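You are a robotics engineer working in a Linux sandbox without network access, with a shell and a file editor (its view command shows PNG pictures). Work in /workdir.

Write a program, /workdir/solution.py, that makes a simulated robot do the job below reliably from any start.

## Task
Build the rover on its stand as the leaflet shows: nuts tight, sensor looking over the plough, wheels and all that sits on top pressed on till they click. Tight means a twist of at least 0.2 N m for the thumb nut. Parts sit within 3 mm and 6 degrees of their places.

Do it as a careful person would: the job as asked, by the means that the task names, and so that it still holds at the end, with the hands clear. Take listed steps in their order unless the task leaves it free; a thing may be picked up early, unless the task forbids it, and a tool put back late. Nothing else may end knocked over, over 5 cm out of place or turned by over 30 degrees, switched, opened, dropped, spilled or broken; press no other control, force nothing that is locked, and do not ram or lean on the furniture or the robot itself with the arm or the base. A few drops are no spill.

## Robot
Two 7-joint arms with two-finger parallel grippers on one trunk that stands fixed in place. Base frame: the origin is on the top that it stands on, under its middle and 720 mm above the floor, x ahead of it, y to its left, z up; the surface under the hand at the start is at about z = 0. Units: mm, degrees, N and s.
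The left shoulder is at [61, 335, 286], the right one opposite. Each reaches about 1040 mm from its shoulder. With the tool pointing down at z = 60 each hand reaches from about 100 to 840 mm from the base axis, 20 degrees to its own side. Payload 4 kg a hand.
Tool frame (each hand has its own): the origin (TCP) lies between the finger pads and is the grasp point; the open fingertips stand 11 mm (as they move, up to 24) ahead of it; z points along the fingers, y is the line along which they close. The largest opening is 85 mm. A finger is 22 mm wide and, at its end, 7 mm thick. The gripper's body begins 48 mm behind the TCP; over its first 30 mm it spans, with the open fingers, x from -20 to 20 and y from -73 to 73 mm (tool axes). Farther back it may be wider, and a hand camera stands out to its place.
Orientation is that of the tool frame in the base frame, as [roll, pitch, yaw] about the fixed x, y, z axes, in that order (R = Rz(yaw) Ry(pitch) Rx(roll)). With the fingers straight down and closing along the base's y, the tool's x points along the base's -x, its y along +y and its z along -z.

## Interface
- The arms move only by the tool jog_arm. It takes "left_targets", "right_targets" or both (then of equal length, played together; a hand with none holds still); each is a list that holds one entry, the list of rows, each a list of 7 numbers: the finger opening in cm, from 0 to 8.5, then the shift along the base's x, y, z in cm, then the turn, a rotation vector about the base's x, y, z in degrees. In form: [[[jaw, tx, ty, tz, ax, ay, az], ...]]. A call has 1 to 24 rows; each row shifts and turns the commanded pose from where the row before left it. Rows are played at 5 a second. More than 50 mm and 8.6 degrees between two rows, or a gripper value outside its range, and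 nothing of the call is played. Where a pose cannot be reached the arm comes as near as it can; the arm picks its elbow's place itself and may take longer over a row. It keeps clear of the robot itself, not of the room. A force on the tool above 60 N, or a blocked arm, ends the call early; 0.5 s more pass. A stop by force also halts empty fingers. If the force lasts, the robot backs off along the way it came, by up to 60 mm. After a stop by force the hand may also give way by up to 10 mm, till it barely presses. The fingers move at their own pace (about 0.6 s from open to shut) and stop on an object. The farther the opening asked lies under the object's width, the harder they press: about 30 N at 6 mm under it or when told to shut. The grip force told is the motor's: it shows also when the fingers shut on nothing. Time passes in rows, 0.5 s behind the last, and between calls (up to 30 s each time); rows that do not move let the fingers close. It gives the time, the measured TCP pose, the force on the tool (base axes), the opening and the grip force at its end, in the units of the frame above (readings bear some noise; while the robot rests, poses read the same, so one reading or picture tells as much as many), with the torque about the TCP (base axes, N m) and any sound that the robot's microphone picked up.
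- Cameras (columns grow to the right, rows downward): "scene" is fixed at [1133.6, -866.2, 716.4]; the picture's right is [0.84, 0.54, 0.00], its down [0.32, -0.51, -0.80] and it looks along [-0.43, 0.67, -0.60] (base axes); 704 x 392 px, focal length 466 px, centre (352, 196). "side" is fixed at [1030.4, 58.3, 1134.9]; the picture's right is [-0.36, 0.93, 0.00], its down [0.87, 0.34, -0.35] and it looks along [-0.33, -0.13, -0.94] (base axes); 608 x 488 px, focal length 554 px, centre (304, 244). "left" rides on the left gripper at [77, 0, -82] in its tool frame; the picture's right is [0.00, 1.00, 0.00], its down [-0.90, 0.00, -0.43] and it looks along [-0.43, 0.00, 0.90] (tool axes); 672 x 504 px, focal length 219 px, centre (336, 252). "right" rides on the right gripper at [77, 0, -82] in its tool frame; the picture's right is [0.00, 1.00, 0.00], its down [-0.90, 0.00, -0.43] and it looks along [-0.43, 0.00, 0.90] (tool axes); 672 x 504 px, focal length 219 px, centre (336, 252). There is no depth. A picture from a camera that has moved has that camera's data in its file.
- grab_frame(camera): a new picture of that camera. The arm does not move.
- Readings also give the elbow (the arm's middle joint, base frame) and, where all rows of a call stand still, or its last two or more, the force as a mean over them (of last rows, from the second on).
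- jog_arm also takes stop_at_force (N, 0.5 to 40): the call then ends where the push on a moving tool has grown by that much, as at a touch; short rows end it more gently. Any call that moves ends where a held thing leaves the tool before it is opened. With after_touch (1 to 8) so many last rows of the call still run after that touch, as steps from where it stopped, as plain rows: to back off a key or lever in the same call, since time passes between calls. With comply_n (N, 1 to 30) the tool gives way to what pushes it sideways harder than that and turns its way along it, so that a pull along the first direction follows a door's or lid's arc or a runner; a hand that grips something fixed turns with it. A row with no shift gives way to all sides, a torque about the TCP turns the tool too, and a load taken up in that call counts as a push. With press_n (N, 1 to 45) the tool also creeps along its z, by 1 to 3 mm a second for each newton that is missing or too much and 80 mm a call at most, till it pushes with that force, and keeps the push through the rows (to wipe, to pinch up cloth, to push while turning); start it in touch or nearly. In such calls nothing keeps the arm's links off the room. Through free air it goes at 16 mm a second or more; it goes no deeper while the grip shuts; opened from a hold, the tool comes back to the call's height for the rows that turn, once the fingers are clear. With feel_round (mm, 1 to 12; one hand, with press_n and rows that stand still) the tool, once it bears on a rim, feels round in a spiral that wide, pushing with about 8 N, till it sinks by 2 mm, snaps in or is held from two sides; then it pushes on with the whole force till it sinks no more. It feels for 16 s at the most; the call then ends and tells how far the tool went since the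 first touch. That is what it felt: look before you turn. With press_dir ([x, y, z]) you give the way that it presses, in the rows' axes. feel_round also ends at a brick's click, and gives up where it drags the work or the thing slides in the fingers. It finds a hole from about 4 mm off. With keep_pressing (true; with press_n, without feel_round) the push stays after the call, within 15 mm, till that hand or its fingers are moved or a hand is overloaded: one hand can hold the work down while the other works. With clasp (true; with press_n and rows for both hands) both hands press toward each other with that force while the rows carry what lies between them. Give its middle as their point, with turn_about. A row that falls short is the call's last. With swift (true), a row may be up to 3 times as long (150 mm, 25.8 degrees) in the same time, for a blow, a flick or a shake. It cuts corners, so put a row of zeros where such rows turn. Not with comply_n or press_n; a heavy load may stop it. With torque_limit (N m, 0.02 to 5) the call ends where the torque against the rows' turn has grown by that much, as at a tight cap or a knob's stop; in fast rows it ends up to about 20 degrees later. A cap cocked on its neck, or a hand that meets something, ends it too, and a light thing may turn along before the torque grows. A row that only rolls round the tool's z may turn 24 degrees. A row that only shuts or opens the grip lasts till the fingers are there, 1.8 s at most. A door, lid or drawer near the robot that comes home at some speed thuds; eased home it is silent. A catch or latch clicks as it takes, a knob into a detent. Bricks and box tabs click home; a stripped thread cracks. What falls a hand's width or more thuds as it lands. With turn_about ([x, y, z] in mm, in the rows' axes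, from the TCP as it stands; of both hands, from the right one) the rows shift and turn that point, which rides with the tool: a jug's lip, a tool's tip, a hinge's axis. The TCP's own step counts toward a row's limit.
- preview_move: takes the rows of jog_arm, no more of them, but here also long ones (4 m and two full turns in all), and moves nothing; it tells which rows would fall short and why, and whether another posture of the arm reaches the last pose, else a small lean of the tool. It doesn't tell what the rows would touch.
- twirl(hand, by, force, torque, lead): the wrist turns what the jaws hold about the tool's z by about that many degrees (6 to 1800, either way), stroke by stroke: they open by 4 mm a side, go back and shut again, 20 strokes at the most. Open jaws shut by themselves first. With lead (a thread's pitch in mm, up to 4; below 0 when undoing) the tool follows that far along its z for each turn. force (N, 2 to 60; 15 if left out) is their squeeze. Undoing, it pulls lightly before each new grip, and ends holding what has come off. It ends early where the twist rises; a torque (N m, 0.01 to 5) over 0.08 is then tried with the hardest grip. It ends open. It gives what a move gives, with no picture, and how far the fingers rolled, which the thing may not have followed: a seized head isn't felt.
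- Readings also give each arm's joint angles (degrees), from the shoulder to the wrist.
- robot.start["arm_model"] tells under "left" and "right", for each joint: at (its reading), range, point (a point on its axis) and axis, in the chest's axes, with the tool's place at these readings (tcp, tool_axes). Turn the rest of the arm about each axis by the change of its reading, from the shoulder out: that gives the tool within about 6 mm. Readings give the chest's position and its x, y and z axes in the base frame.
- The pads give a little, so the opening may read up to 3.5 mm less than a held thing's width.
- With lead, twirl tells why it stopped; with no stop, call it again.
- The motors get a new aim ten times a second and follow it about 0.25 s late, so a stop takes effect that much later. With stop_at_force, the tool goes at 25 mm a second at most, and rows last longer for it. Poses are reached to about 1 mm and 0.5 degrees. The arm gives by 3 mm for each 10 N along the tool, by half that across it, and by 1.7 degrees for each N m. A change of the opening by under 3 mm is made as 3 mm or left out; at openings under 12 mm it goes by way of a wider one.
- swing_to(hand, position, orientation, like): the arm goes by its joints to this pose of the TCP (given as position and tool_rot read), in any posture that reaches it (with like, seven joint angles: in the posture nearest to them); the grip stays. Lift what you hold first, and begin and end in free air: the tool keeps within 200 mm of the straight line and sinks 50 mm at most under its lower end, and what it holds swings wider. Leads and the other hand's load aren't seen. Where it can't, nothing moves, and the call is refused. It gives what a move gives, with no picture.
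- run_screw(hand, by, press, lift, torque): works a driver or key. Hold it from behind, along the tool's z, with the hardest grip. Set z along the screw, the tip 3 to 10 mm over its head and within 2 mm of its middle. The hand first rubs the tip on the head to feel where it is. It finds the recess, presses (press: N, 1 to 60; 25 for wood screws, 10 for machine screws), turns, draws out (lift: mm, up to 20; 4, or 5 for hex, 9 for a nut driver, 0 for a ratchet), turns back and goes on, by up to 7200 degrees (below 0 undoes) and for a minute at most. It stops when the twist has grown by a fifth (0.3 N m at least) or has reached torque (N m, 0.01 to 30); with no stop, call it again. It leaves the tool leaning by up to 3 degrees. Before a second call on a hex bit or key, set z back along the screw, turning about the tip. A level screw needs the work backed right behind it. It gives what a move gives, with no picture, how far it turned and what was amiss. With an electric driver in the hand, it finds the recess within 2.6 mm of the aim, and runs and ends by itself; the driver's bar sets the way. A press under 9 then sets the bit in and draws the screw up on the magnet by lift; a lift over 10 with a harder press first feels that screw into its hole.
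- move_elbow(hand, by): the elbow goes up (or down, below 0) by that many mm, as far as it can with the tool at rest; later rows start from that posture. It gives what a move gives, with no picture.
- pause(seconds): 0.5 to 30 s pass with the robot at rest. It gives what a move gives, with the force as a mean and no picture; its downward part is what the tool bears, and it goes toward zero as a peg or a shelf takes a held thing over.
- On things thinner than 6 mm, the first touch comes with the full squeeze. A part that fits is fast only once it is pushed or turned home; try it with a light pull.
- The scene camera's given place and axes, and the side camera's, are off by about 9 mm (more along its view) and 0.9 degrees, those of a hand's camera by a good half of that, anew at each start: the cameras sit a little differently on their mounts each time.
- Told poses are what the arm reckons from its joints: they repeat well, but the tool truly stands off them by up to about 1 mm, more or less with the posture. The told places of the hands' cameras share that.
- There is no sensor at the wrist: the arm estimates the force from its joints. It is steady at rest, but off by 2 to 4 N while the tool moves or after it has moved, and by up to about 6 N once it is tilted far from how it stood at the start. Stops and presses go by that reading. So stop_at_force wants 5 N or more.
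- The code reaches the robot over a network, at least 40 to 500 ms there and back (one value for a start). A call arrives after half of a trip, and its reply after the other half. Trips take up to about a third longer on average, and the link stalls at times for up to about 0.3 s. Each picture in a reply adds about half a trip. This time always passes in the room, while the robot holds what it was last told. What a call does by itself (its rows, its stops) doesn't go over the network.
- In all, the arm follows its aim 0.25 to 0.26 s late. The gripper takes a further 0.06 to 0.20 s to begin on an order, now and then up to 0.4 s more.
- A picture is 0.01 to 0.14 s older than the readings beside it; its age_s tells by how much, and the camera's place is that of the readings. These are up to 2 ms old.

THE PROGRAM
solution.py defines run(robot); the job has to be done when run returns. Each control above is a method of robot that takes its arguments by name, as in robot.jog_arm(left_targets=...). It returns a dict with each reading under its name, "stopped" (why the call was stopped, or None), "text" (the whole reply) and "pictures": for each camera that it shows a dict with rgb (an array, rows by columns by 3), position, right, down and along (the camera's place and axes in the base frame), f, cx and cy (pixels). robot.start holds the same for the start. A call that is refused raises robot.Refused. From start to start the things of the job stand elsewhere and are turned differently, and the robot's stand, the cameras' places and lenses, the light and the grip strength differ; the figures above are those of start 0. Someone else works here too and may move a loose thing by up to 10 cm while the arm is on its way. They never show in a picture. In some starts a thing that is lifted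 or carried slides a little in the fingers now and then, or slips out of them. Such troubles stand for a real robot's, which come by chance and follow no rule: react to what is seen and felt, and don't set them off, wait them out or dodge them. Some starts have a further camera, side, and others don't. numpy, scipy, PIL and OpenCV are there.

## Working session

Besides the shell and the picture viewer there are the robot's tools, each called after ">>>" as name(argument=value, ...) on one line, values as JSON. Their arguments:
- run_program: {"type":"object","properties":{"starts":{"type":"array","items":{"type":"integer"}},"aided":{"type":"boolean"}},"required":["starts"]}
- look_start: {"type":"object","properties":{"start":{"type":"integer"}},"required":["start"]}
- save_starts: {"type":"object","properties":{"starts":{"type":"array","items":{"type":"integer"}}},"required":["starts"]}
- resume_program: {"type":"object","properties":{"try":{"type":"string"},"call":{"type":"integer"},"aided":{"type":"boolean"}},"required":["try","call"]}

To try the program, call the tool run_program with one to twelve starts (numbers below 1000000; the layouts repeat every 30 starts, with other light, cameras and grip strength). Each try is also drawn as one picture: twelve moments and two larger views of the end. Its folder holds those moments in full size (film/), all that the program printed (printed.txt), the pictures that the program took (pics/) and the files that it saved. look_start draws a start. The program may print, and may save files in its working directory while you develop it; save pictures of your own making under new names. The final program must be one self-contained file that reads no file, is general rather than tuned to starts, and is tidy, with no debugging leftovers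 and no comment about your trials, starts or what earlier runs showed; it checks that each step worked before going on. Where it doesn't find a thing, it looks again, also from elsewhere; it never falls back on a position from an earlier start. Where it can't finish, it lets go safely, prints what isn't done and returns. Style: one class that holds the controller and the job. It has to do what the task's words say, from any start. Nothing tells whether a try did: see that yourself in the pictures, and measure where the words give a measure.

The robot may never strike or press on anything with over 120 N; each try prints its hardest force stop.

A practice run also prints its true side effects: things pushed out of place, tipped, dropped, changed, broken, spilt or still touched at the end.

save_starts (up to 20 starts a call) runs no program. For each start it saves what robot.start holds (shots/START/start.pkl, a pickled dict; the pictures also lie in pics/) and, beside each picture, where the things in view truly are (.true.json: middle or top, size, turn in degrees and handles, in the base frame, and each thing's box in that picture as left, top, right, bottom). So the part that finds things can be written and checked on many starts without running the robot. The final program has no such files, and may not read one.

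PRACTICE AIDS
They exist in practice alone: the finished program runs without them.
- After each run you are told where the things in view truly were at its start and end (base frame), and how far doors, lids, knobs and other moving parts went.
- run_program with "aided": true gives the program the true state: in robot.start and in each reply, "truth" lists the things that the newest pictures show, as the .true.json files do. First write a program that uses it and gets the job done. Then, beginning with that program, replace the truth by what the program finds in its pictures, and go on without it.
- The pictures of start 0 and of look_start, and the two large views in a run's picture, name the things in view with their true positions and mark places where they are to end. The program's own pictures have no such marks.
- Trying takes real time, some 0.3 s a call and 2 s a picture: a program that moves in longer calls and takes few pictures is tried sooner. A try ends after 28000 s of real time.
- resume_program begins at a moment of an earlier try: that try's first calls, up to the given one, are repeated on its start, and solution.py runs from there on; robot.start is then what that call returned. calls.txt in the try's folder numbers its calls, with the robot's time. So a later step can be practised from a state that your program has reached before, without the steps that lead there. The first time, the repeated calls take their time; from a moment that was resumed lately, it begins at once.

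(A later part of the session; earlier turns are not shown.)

View /workdir/tmp/m0.jpg

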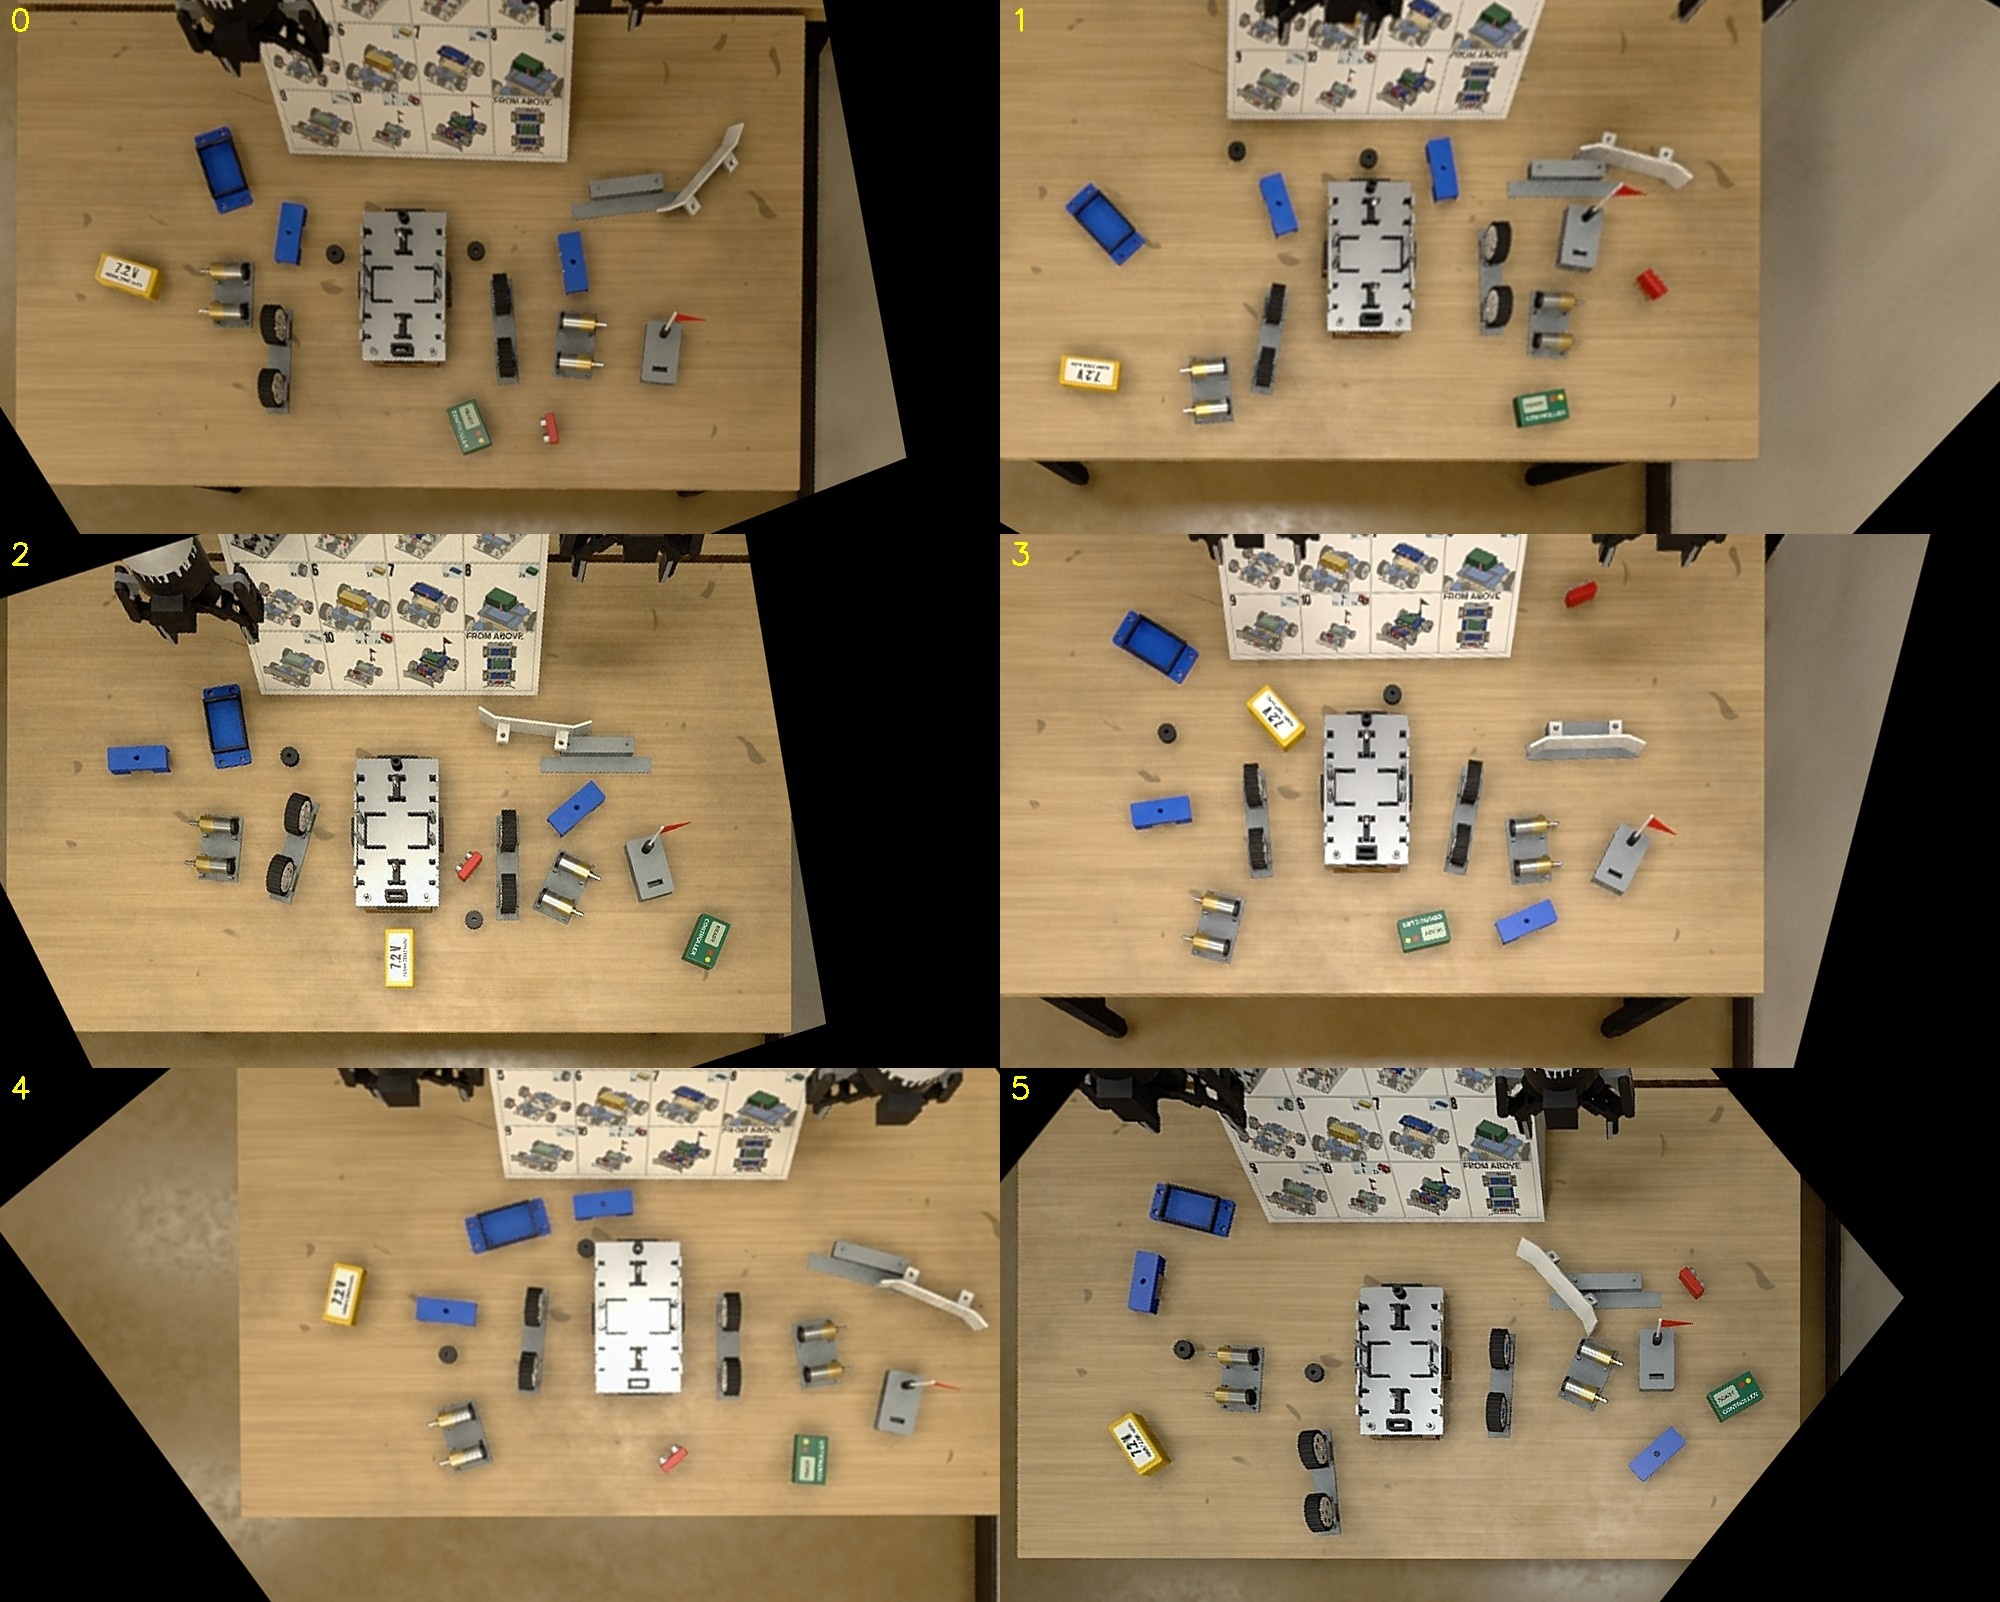

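View /workdir/tmp/m1.jpg

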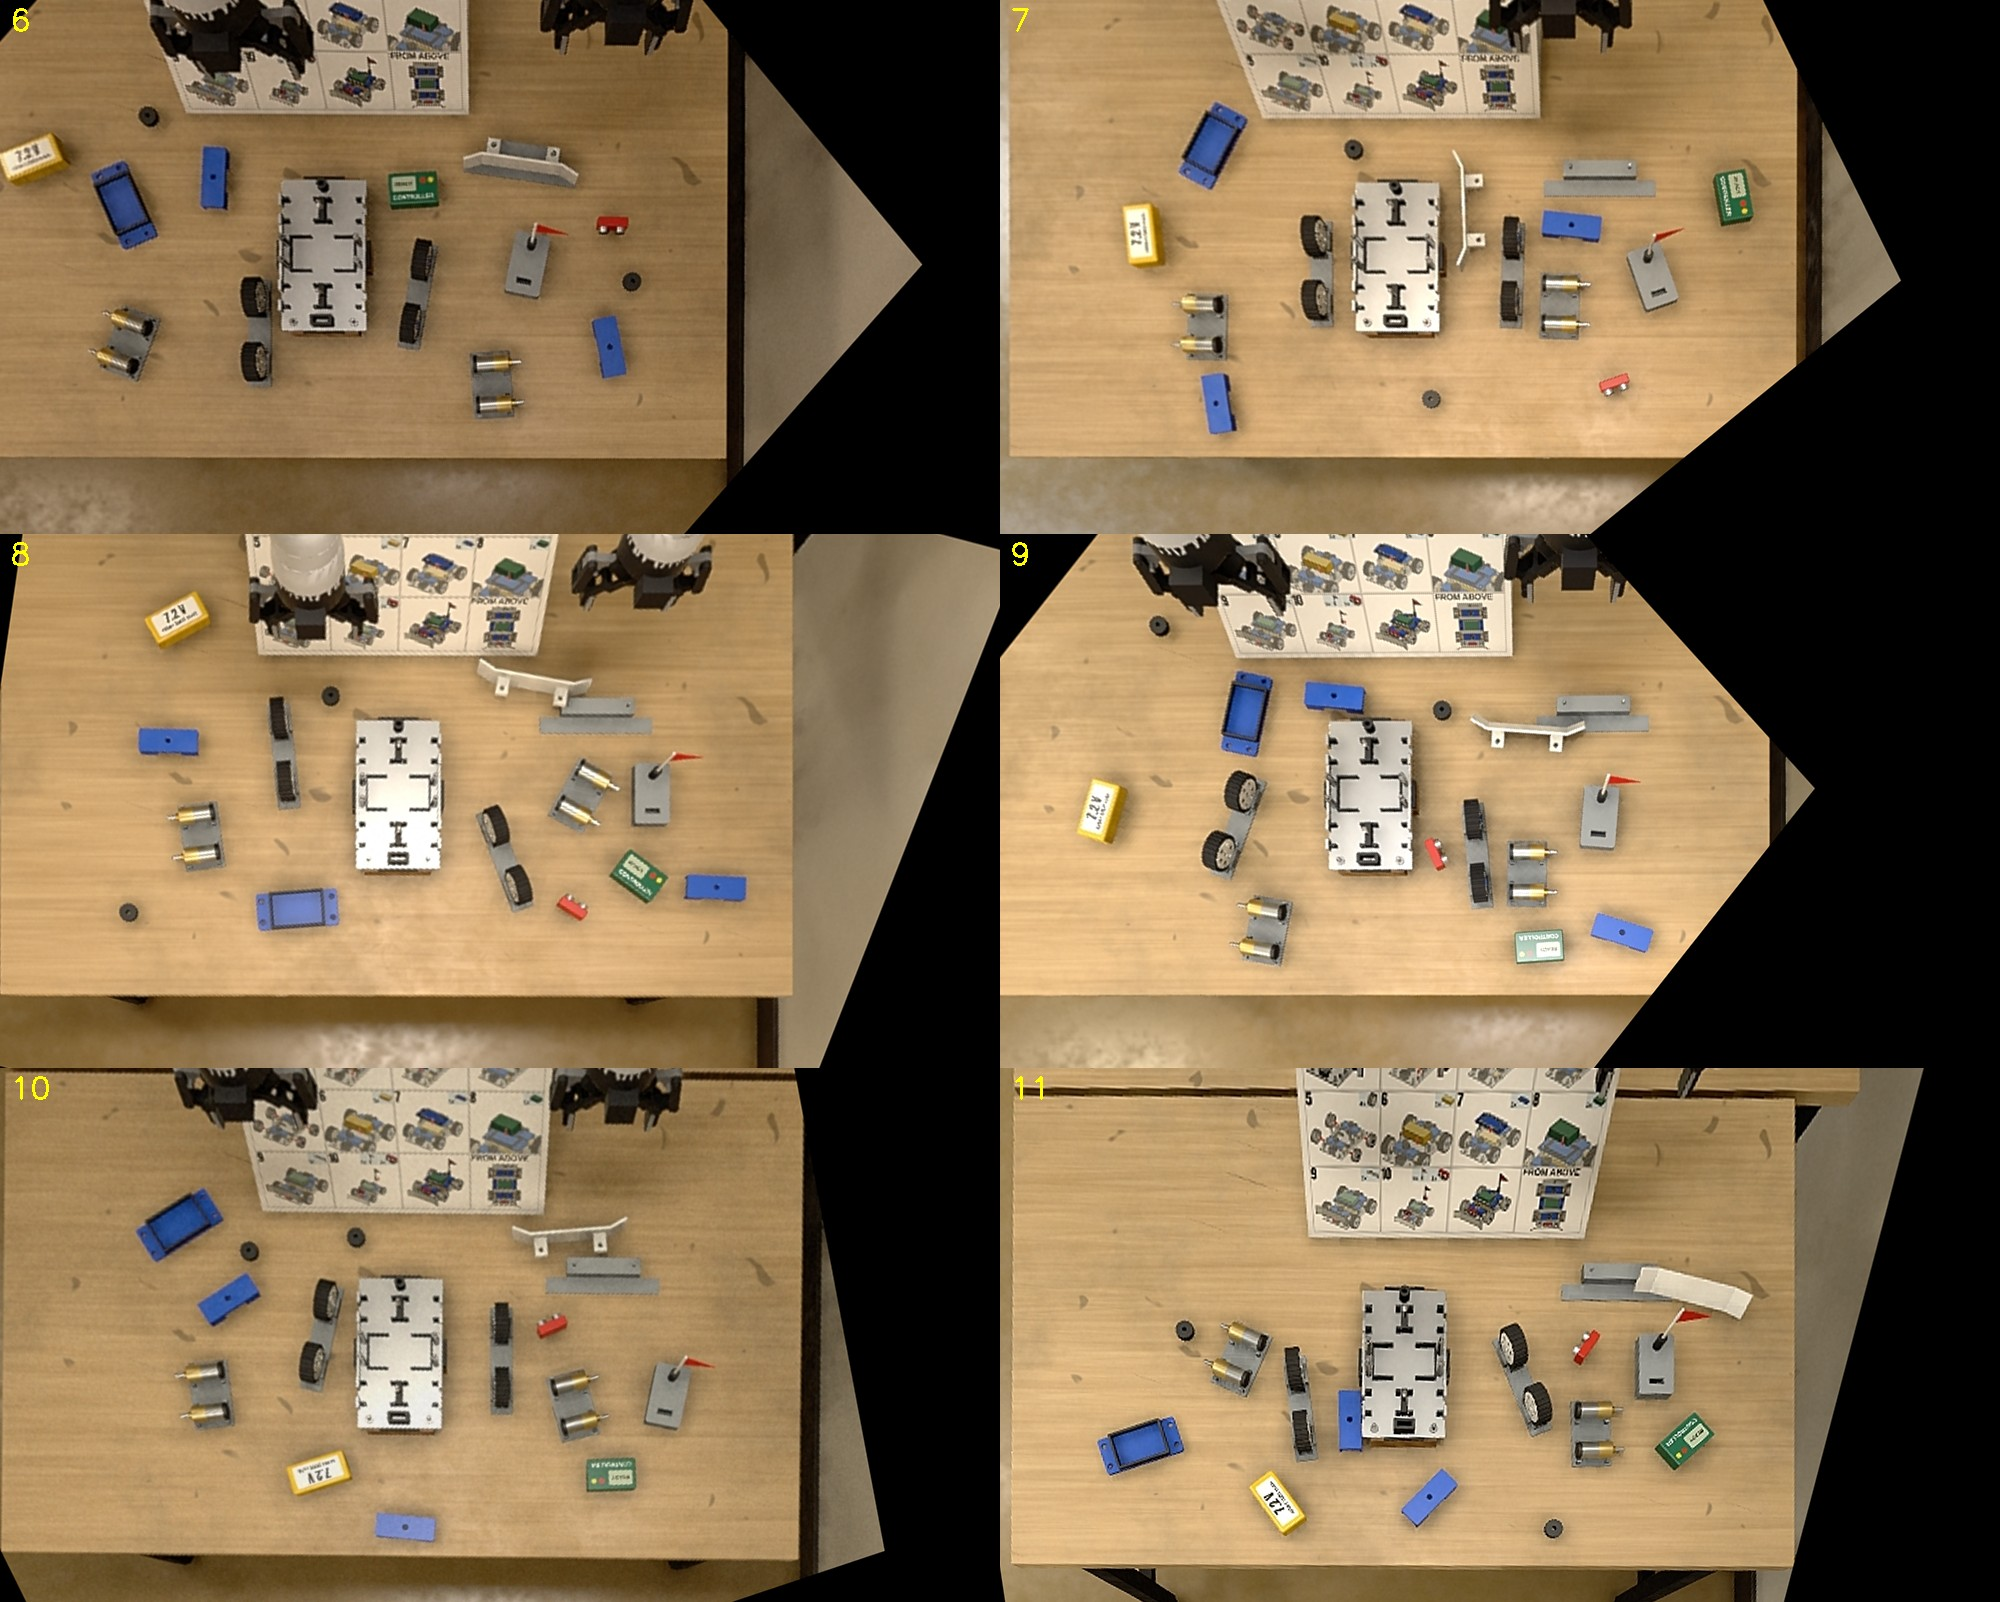

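View /workdir/tmp/m2.jpg

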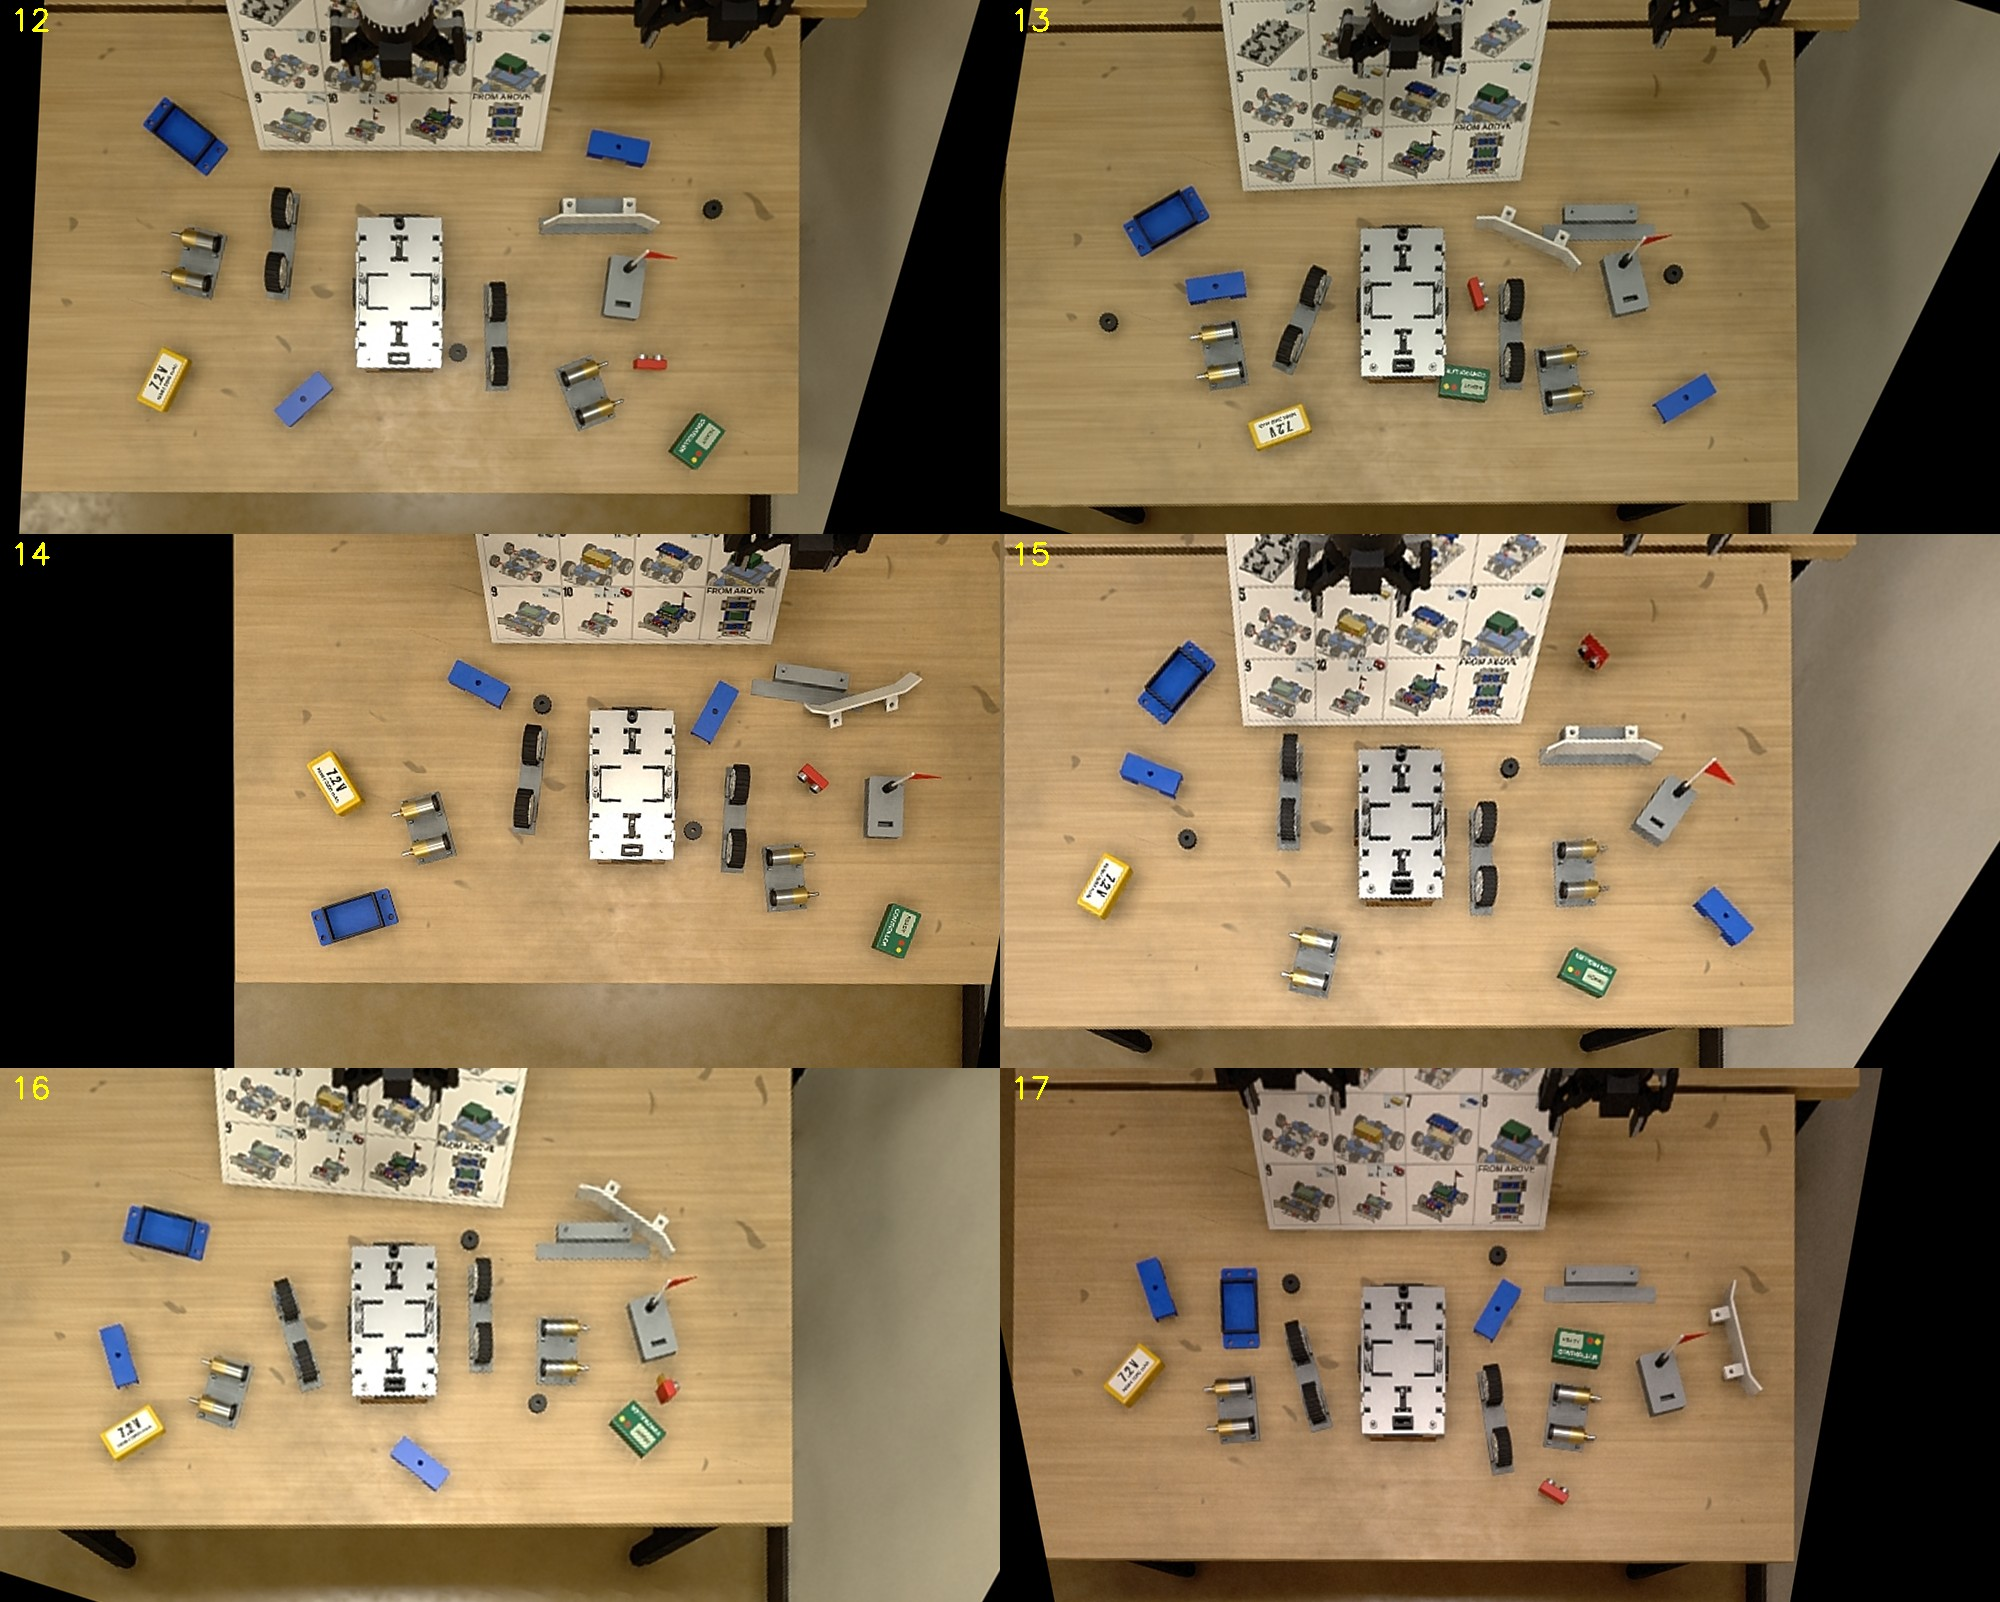

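View /workdir/tmp/m3.jpg

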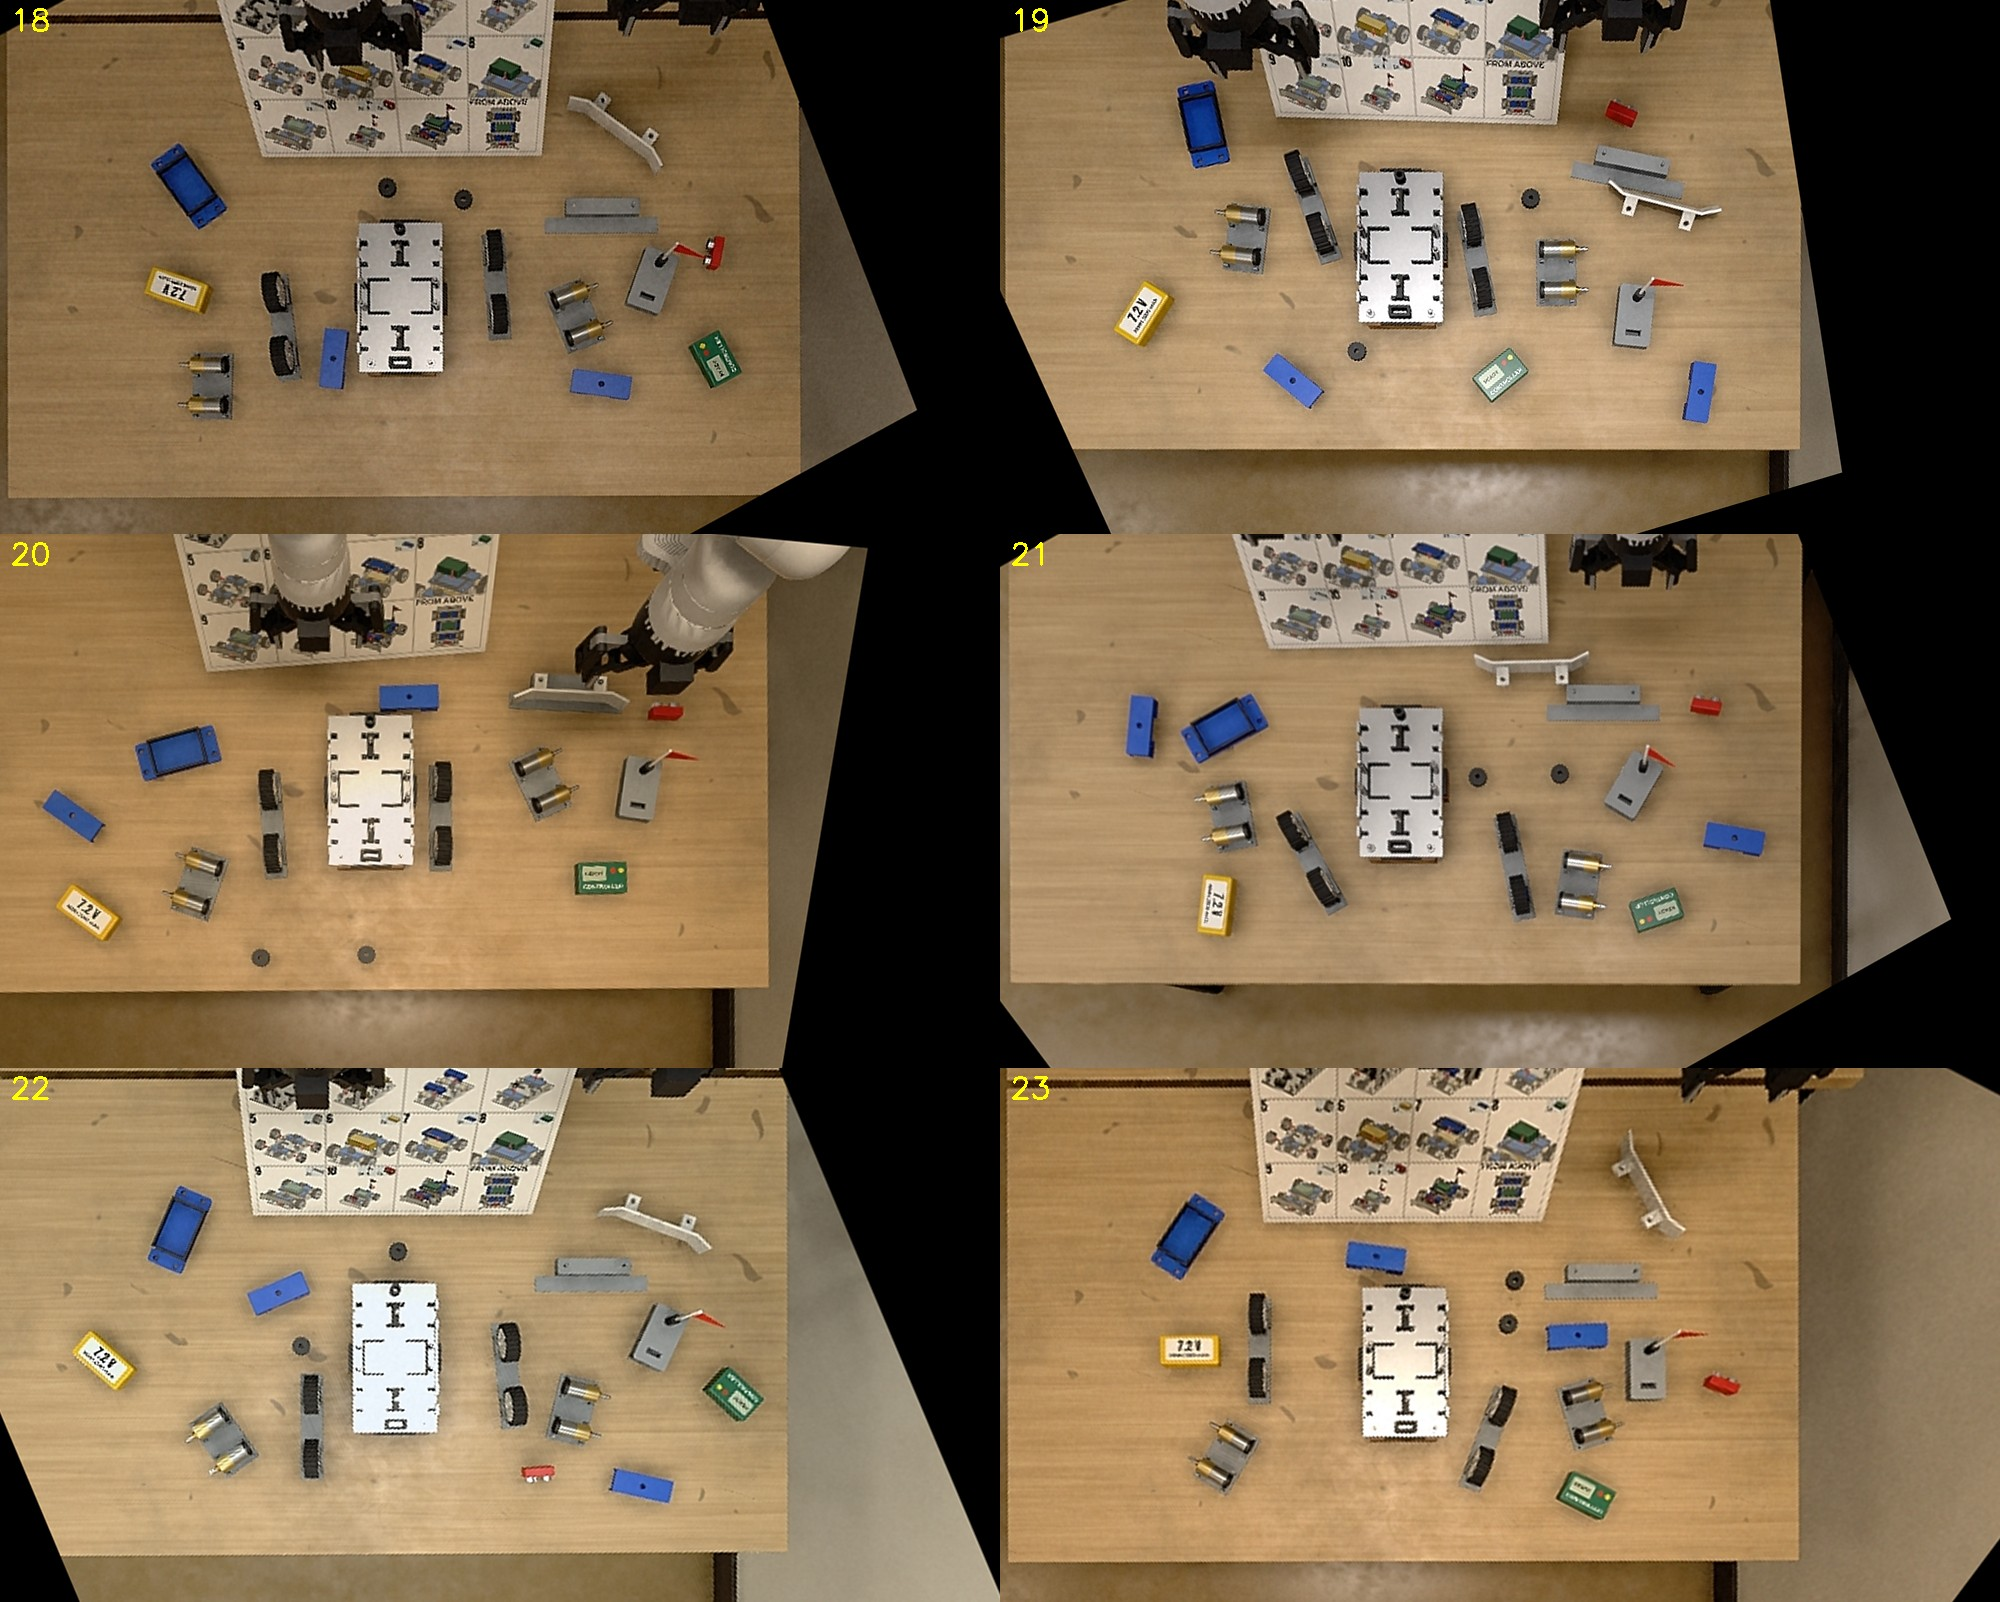

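View /workdir/tmp/m4.jpg

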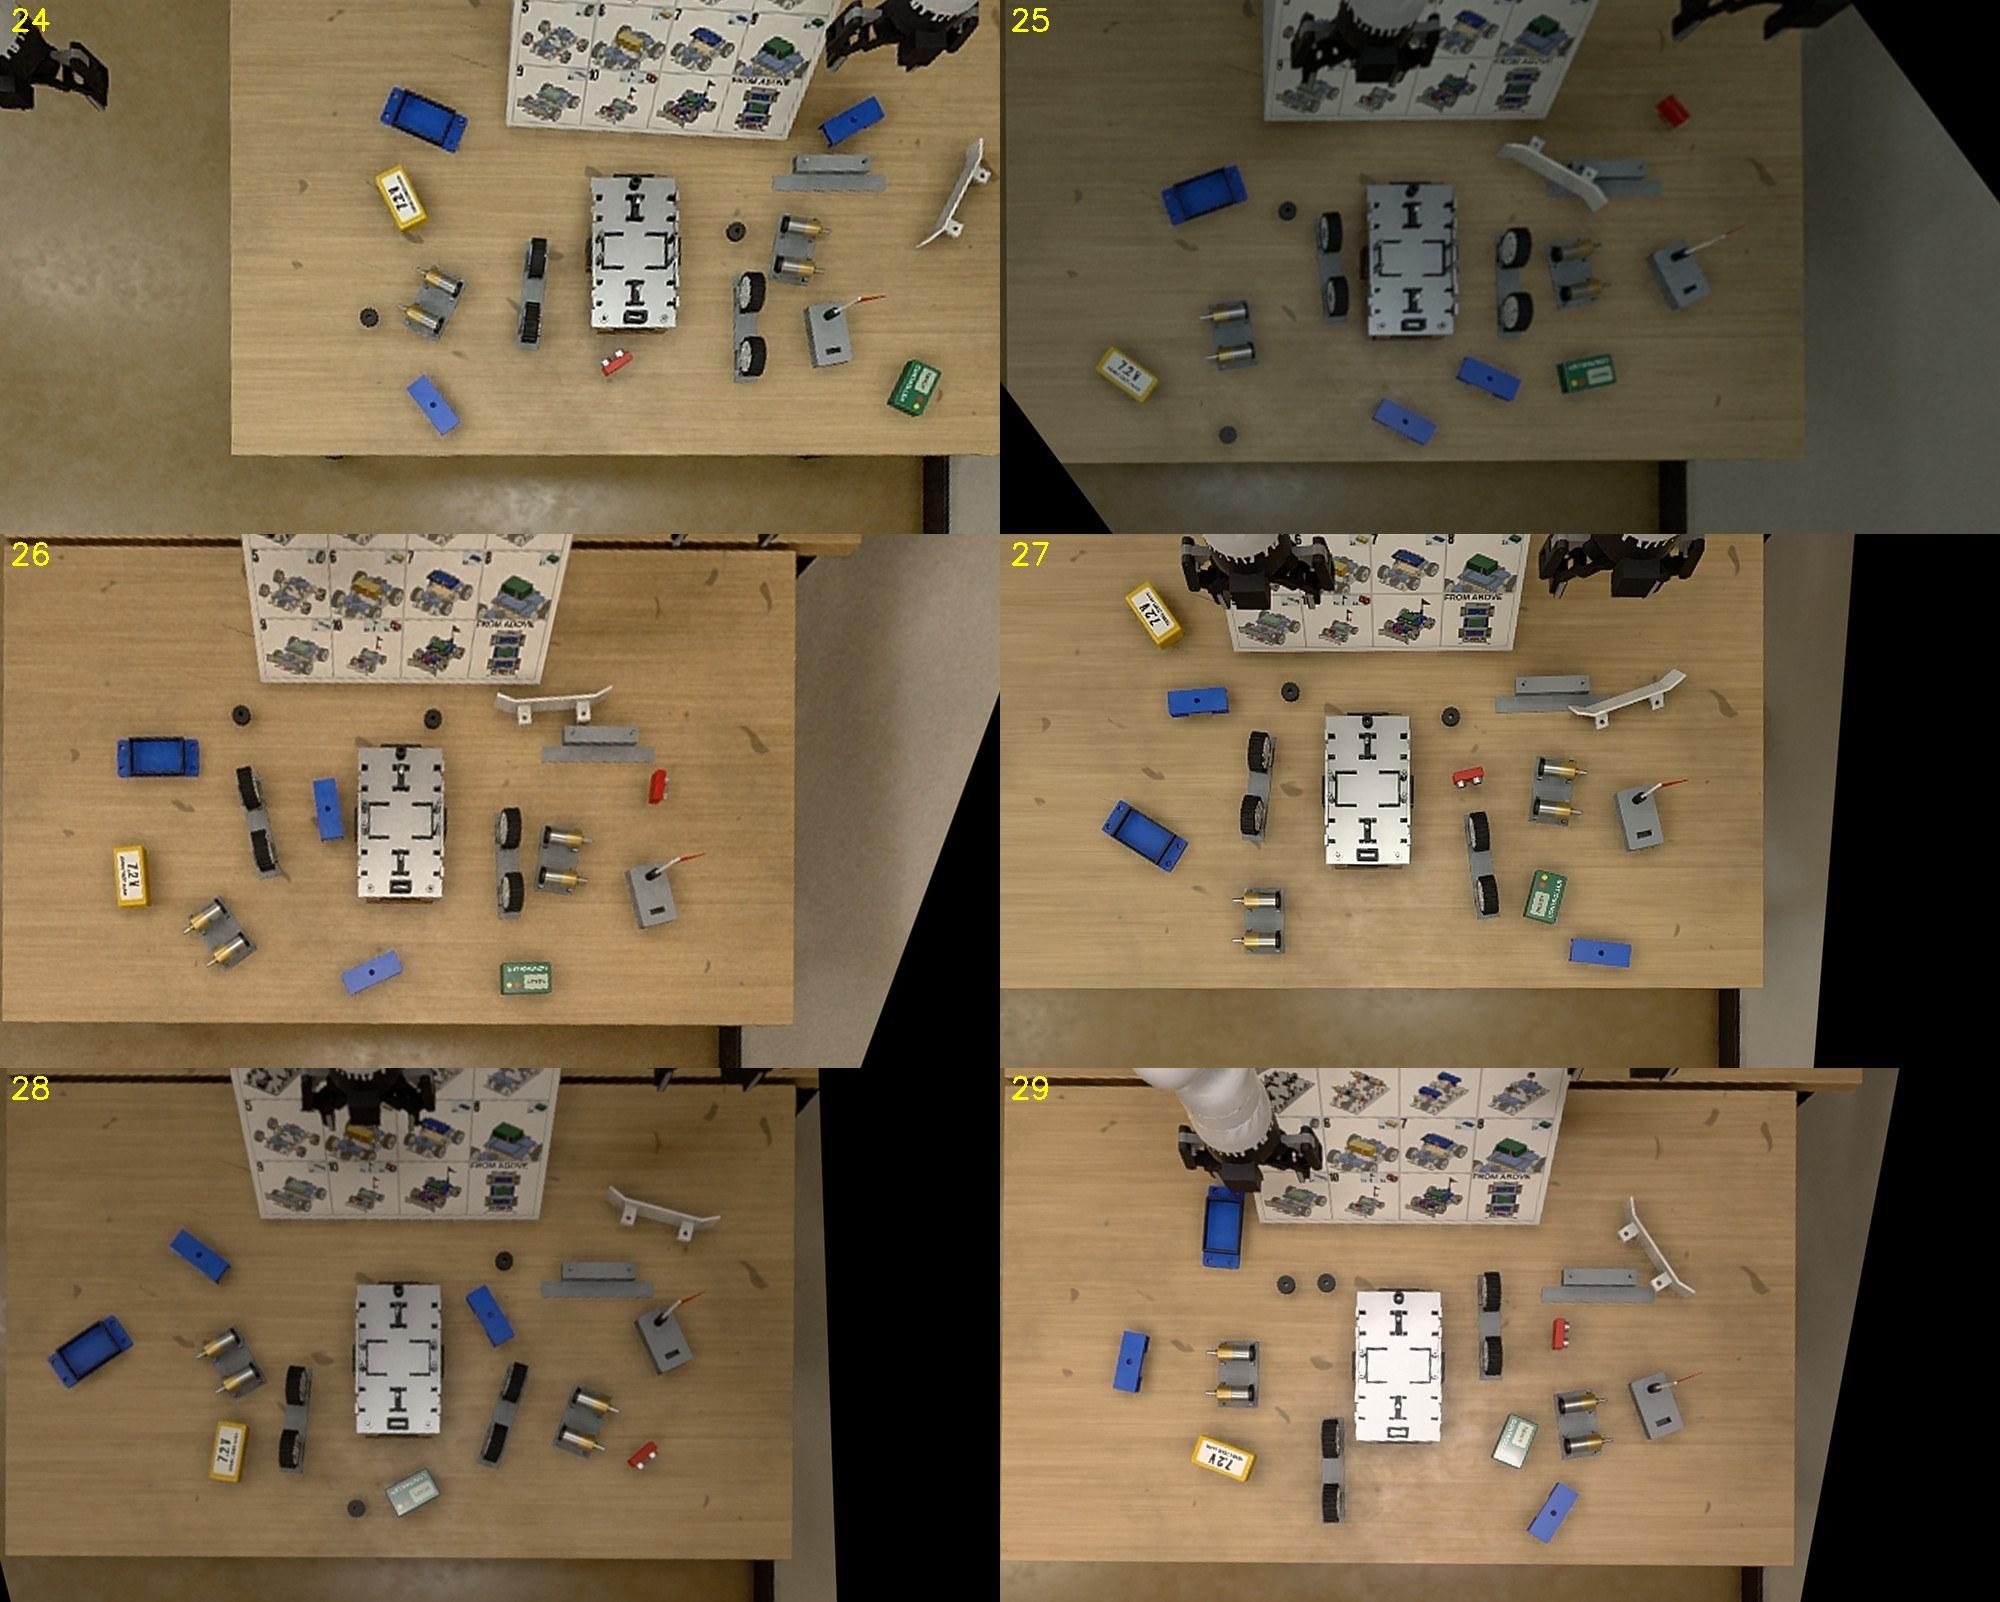

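```bash
cd /workdir; mkdir -p dev; cat > dev/base.py <<'E'
import numpy as np, time, pickle, json, os, sys
from scipy.spatial.transform import Rotation as Rot
DOWN=np.diag([-1.,1,-1])
def rz(a): return Rot.from_euler('z',a,degrees=True).as_matrix()
def ry(a): return Rot.from_euler('y',a,degrees=True).as_matrix()
def rx(a): return Rot.from_euler('x',a,degrees=True).as_matrix()
class B:
    def __init__(s,robot):
        s.r=robot; s.st=robot.start; s.jaw={h:min(85,s.st[h+'_width']) for h in ('left','right')}; s.shots=[]
        for h in s.jaw:
            if s.st[h+'_grip_force']>5: s.jaw[h]=0
    def pos(s,h): return np.array(s.st[h+'_position'],float)
    def rot(s,h): return Rot.from_euler('xyz',s.st[h+'_tool_rot'],degrees=True).as_matrix()
    def show(s,h,tag=''):
        t=s.st
        known=('time_s','left_','right_','chest')
        extra=[l for l in t['text'].split('\n') if not l.startswith(known)]
        print(tag,h,'t',t['time_s'],'p',t[h+'_position'],'r',t[h+'_tool_rot'],'F',t[h+'_force'],'T',t[h+'_torque'],'w',t[h+'_width'],'g',t[h+'_grip_force'],'q',t[h+'_joint angles'],'stop',t['stopped'],extra)
    def jog(s,h,rows,**kw):
        s.st=s.r.jog_arm(**{h+'_targets':[[[float(x) for x in r] for r in rows]]},**kw); return s.st
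    def move(s,h,p,R=None,jaw=None,step=45,turn=8,**kw):
        if jaw is not None: s.jaw[h]=jaw
        d=np.array(p,float)-s.pos(h)
        w=np.zeros(3) if R is None else Rot.from_matrix(R@s.rot(h).T).as_rotvec(degrees=True)
        n=int(max(1,np.ceil(np.linalg.norm(d)/step),np.ceil(np.linalg.norm(w)/turn)))
        rows=[[s.jaw[h]/10,*(d/n/10),*(w/n)]]*n
        for i in range(0,n,24):
            s.jog(h,rows[i:i+24],**kw)
            if s.st['stopped']: break
        return s.st
    def grip(s,h,jaw,n=1):
        s.jaw[h]=jaw
        return s.jog(h,[[jaw/10,0,0,0,0,0,0]]*n)
    def snap(s,cam,tag=''):
        t=time.time()
        r=s.r.grab_frame(camera=cam)
        p=dict(r['pictures'][cam]); p['tag']=tag; p['cam']=cam
        p['state']={k:v for k,v in s.st.items() if k not in('pictures','text','truth')}
        p['truth']=r.get('truth')
        s.shots.append(p)
        return r
    def save(s):
        pickle.dump(s.shots,open('shots.pkl','wb'))
E
cat > dev/e1.py <<'E'
def run(robot):
    b=B(robot)
    print(os.getcwd(), sys.version)
    t=time.time()
    h='right'
    b.move(h,[480,-140,330]); b.show(h); print(b.st['text'], list(b.st), list(b.st['pictures']), time.time()-t)
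    t=time.time(); r=b.snap(h); print(r['text'],list(r),time.time()-t); print(r.get('truth'))
    b.move('left',[480,300,330])
    b.move(h,[520,-140,330],rz(90)@DOWN); b.show(h)
    b.move(h,[520,-140,330],rz(179)@DOWN); b.show(h)
    R=ry(20)@rz(180)@DOWN
    for x,z in ((400,270),(430,190),(460,110)):
        for y in (-240,-60):
            b.move(h,[x,y,z],R); b.show(h); b.snap(h,'leaf')
    b.move(h,[560,-145,200],rz(180)@DOWN); b.show(h)
    for x in (580,660,720):
        b.move(h,[x,-145,130]); b.show(h); r=b.snap(h,'ch180')
    print(r.get('truth'))
    b.move(h,[630,-145,130],rz(90)@DOWN); b.snap(h,'ch90')
    b.move(h,[630,-145,130],rz(0)@DOWN); b.snap(h,'ch0')
    b.move(h,[720,-145,130],rz(0)@DOWN); b.snap(h,'ch0')
    b.move(h,[780,-145,130],rz(0)@DOWN); b.snap(h,'ch0')
    b.save()
E
cat dev/base.py dev/e1.py > solution.py
```

```text
(no output)
```

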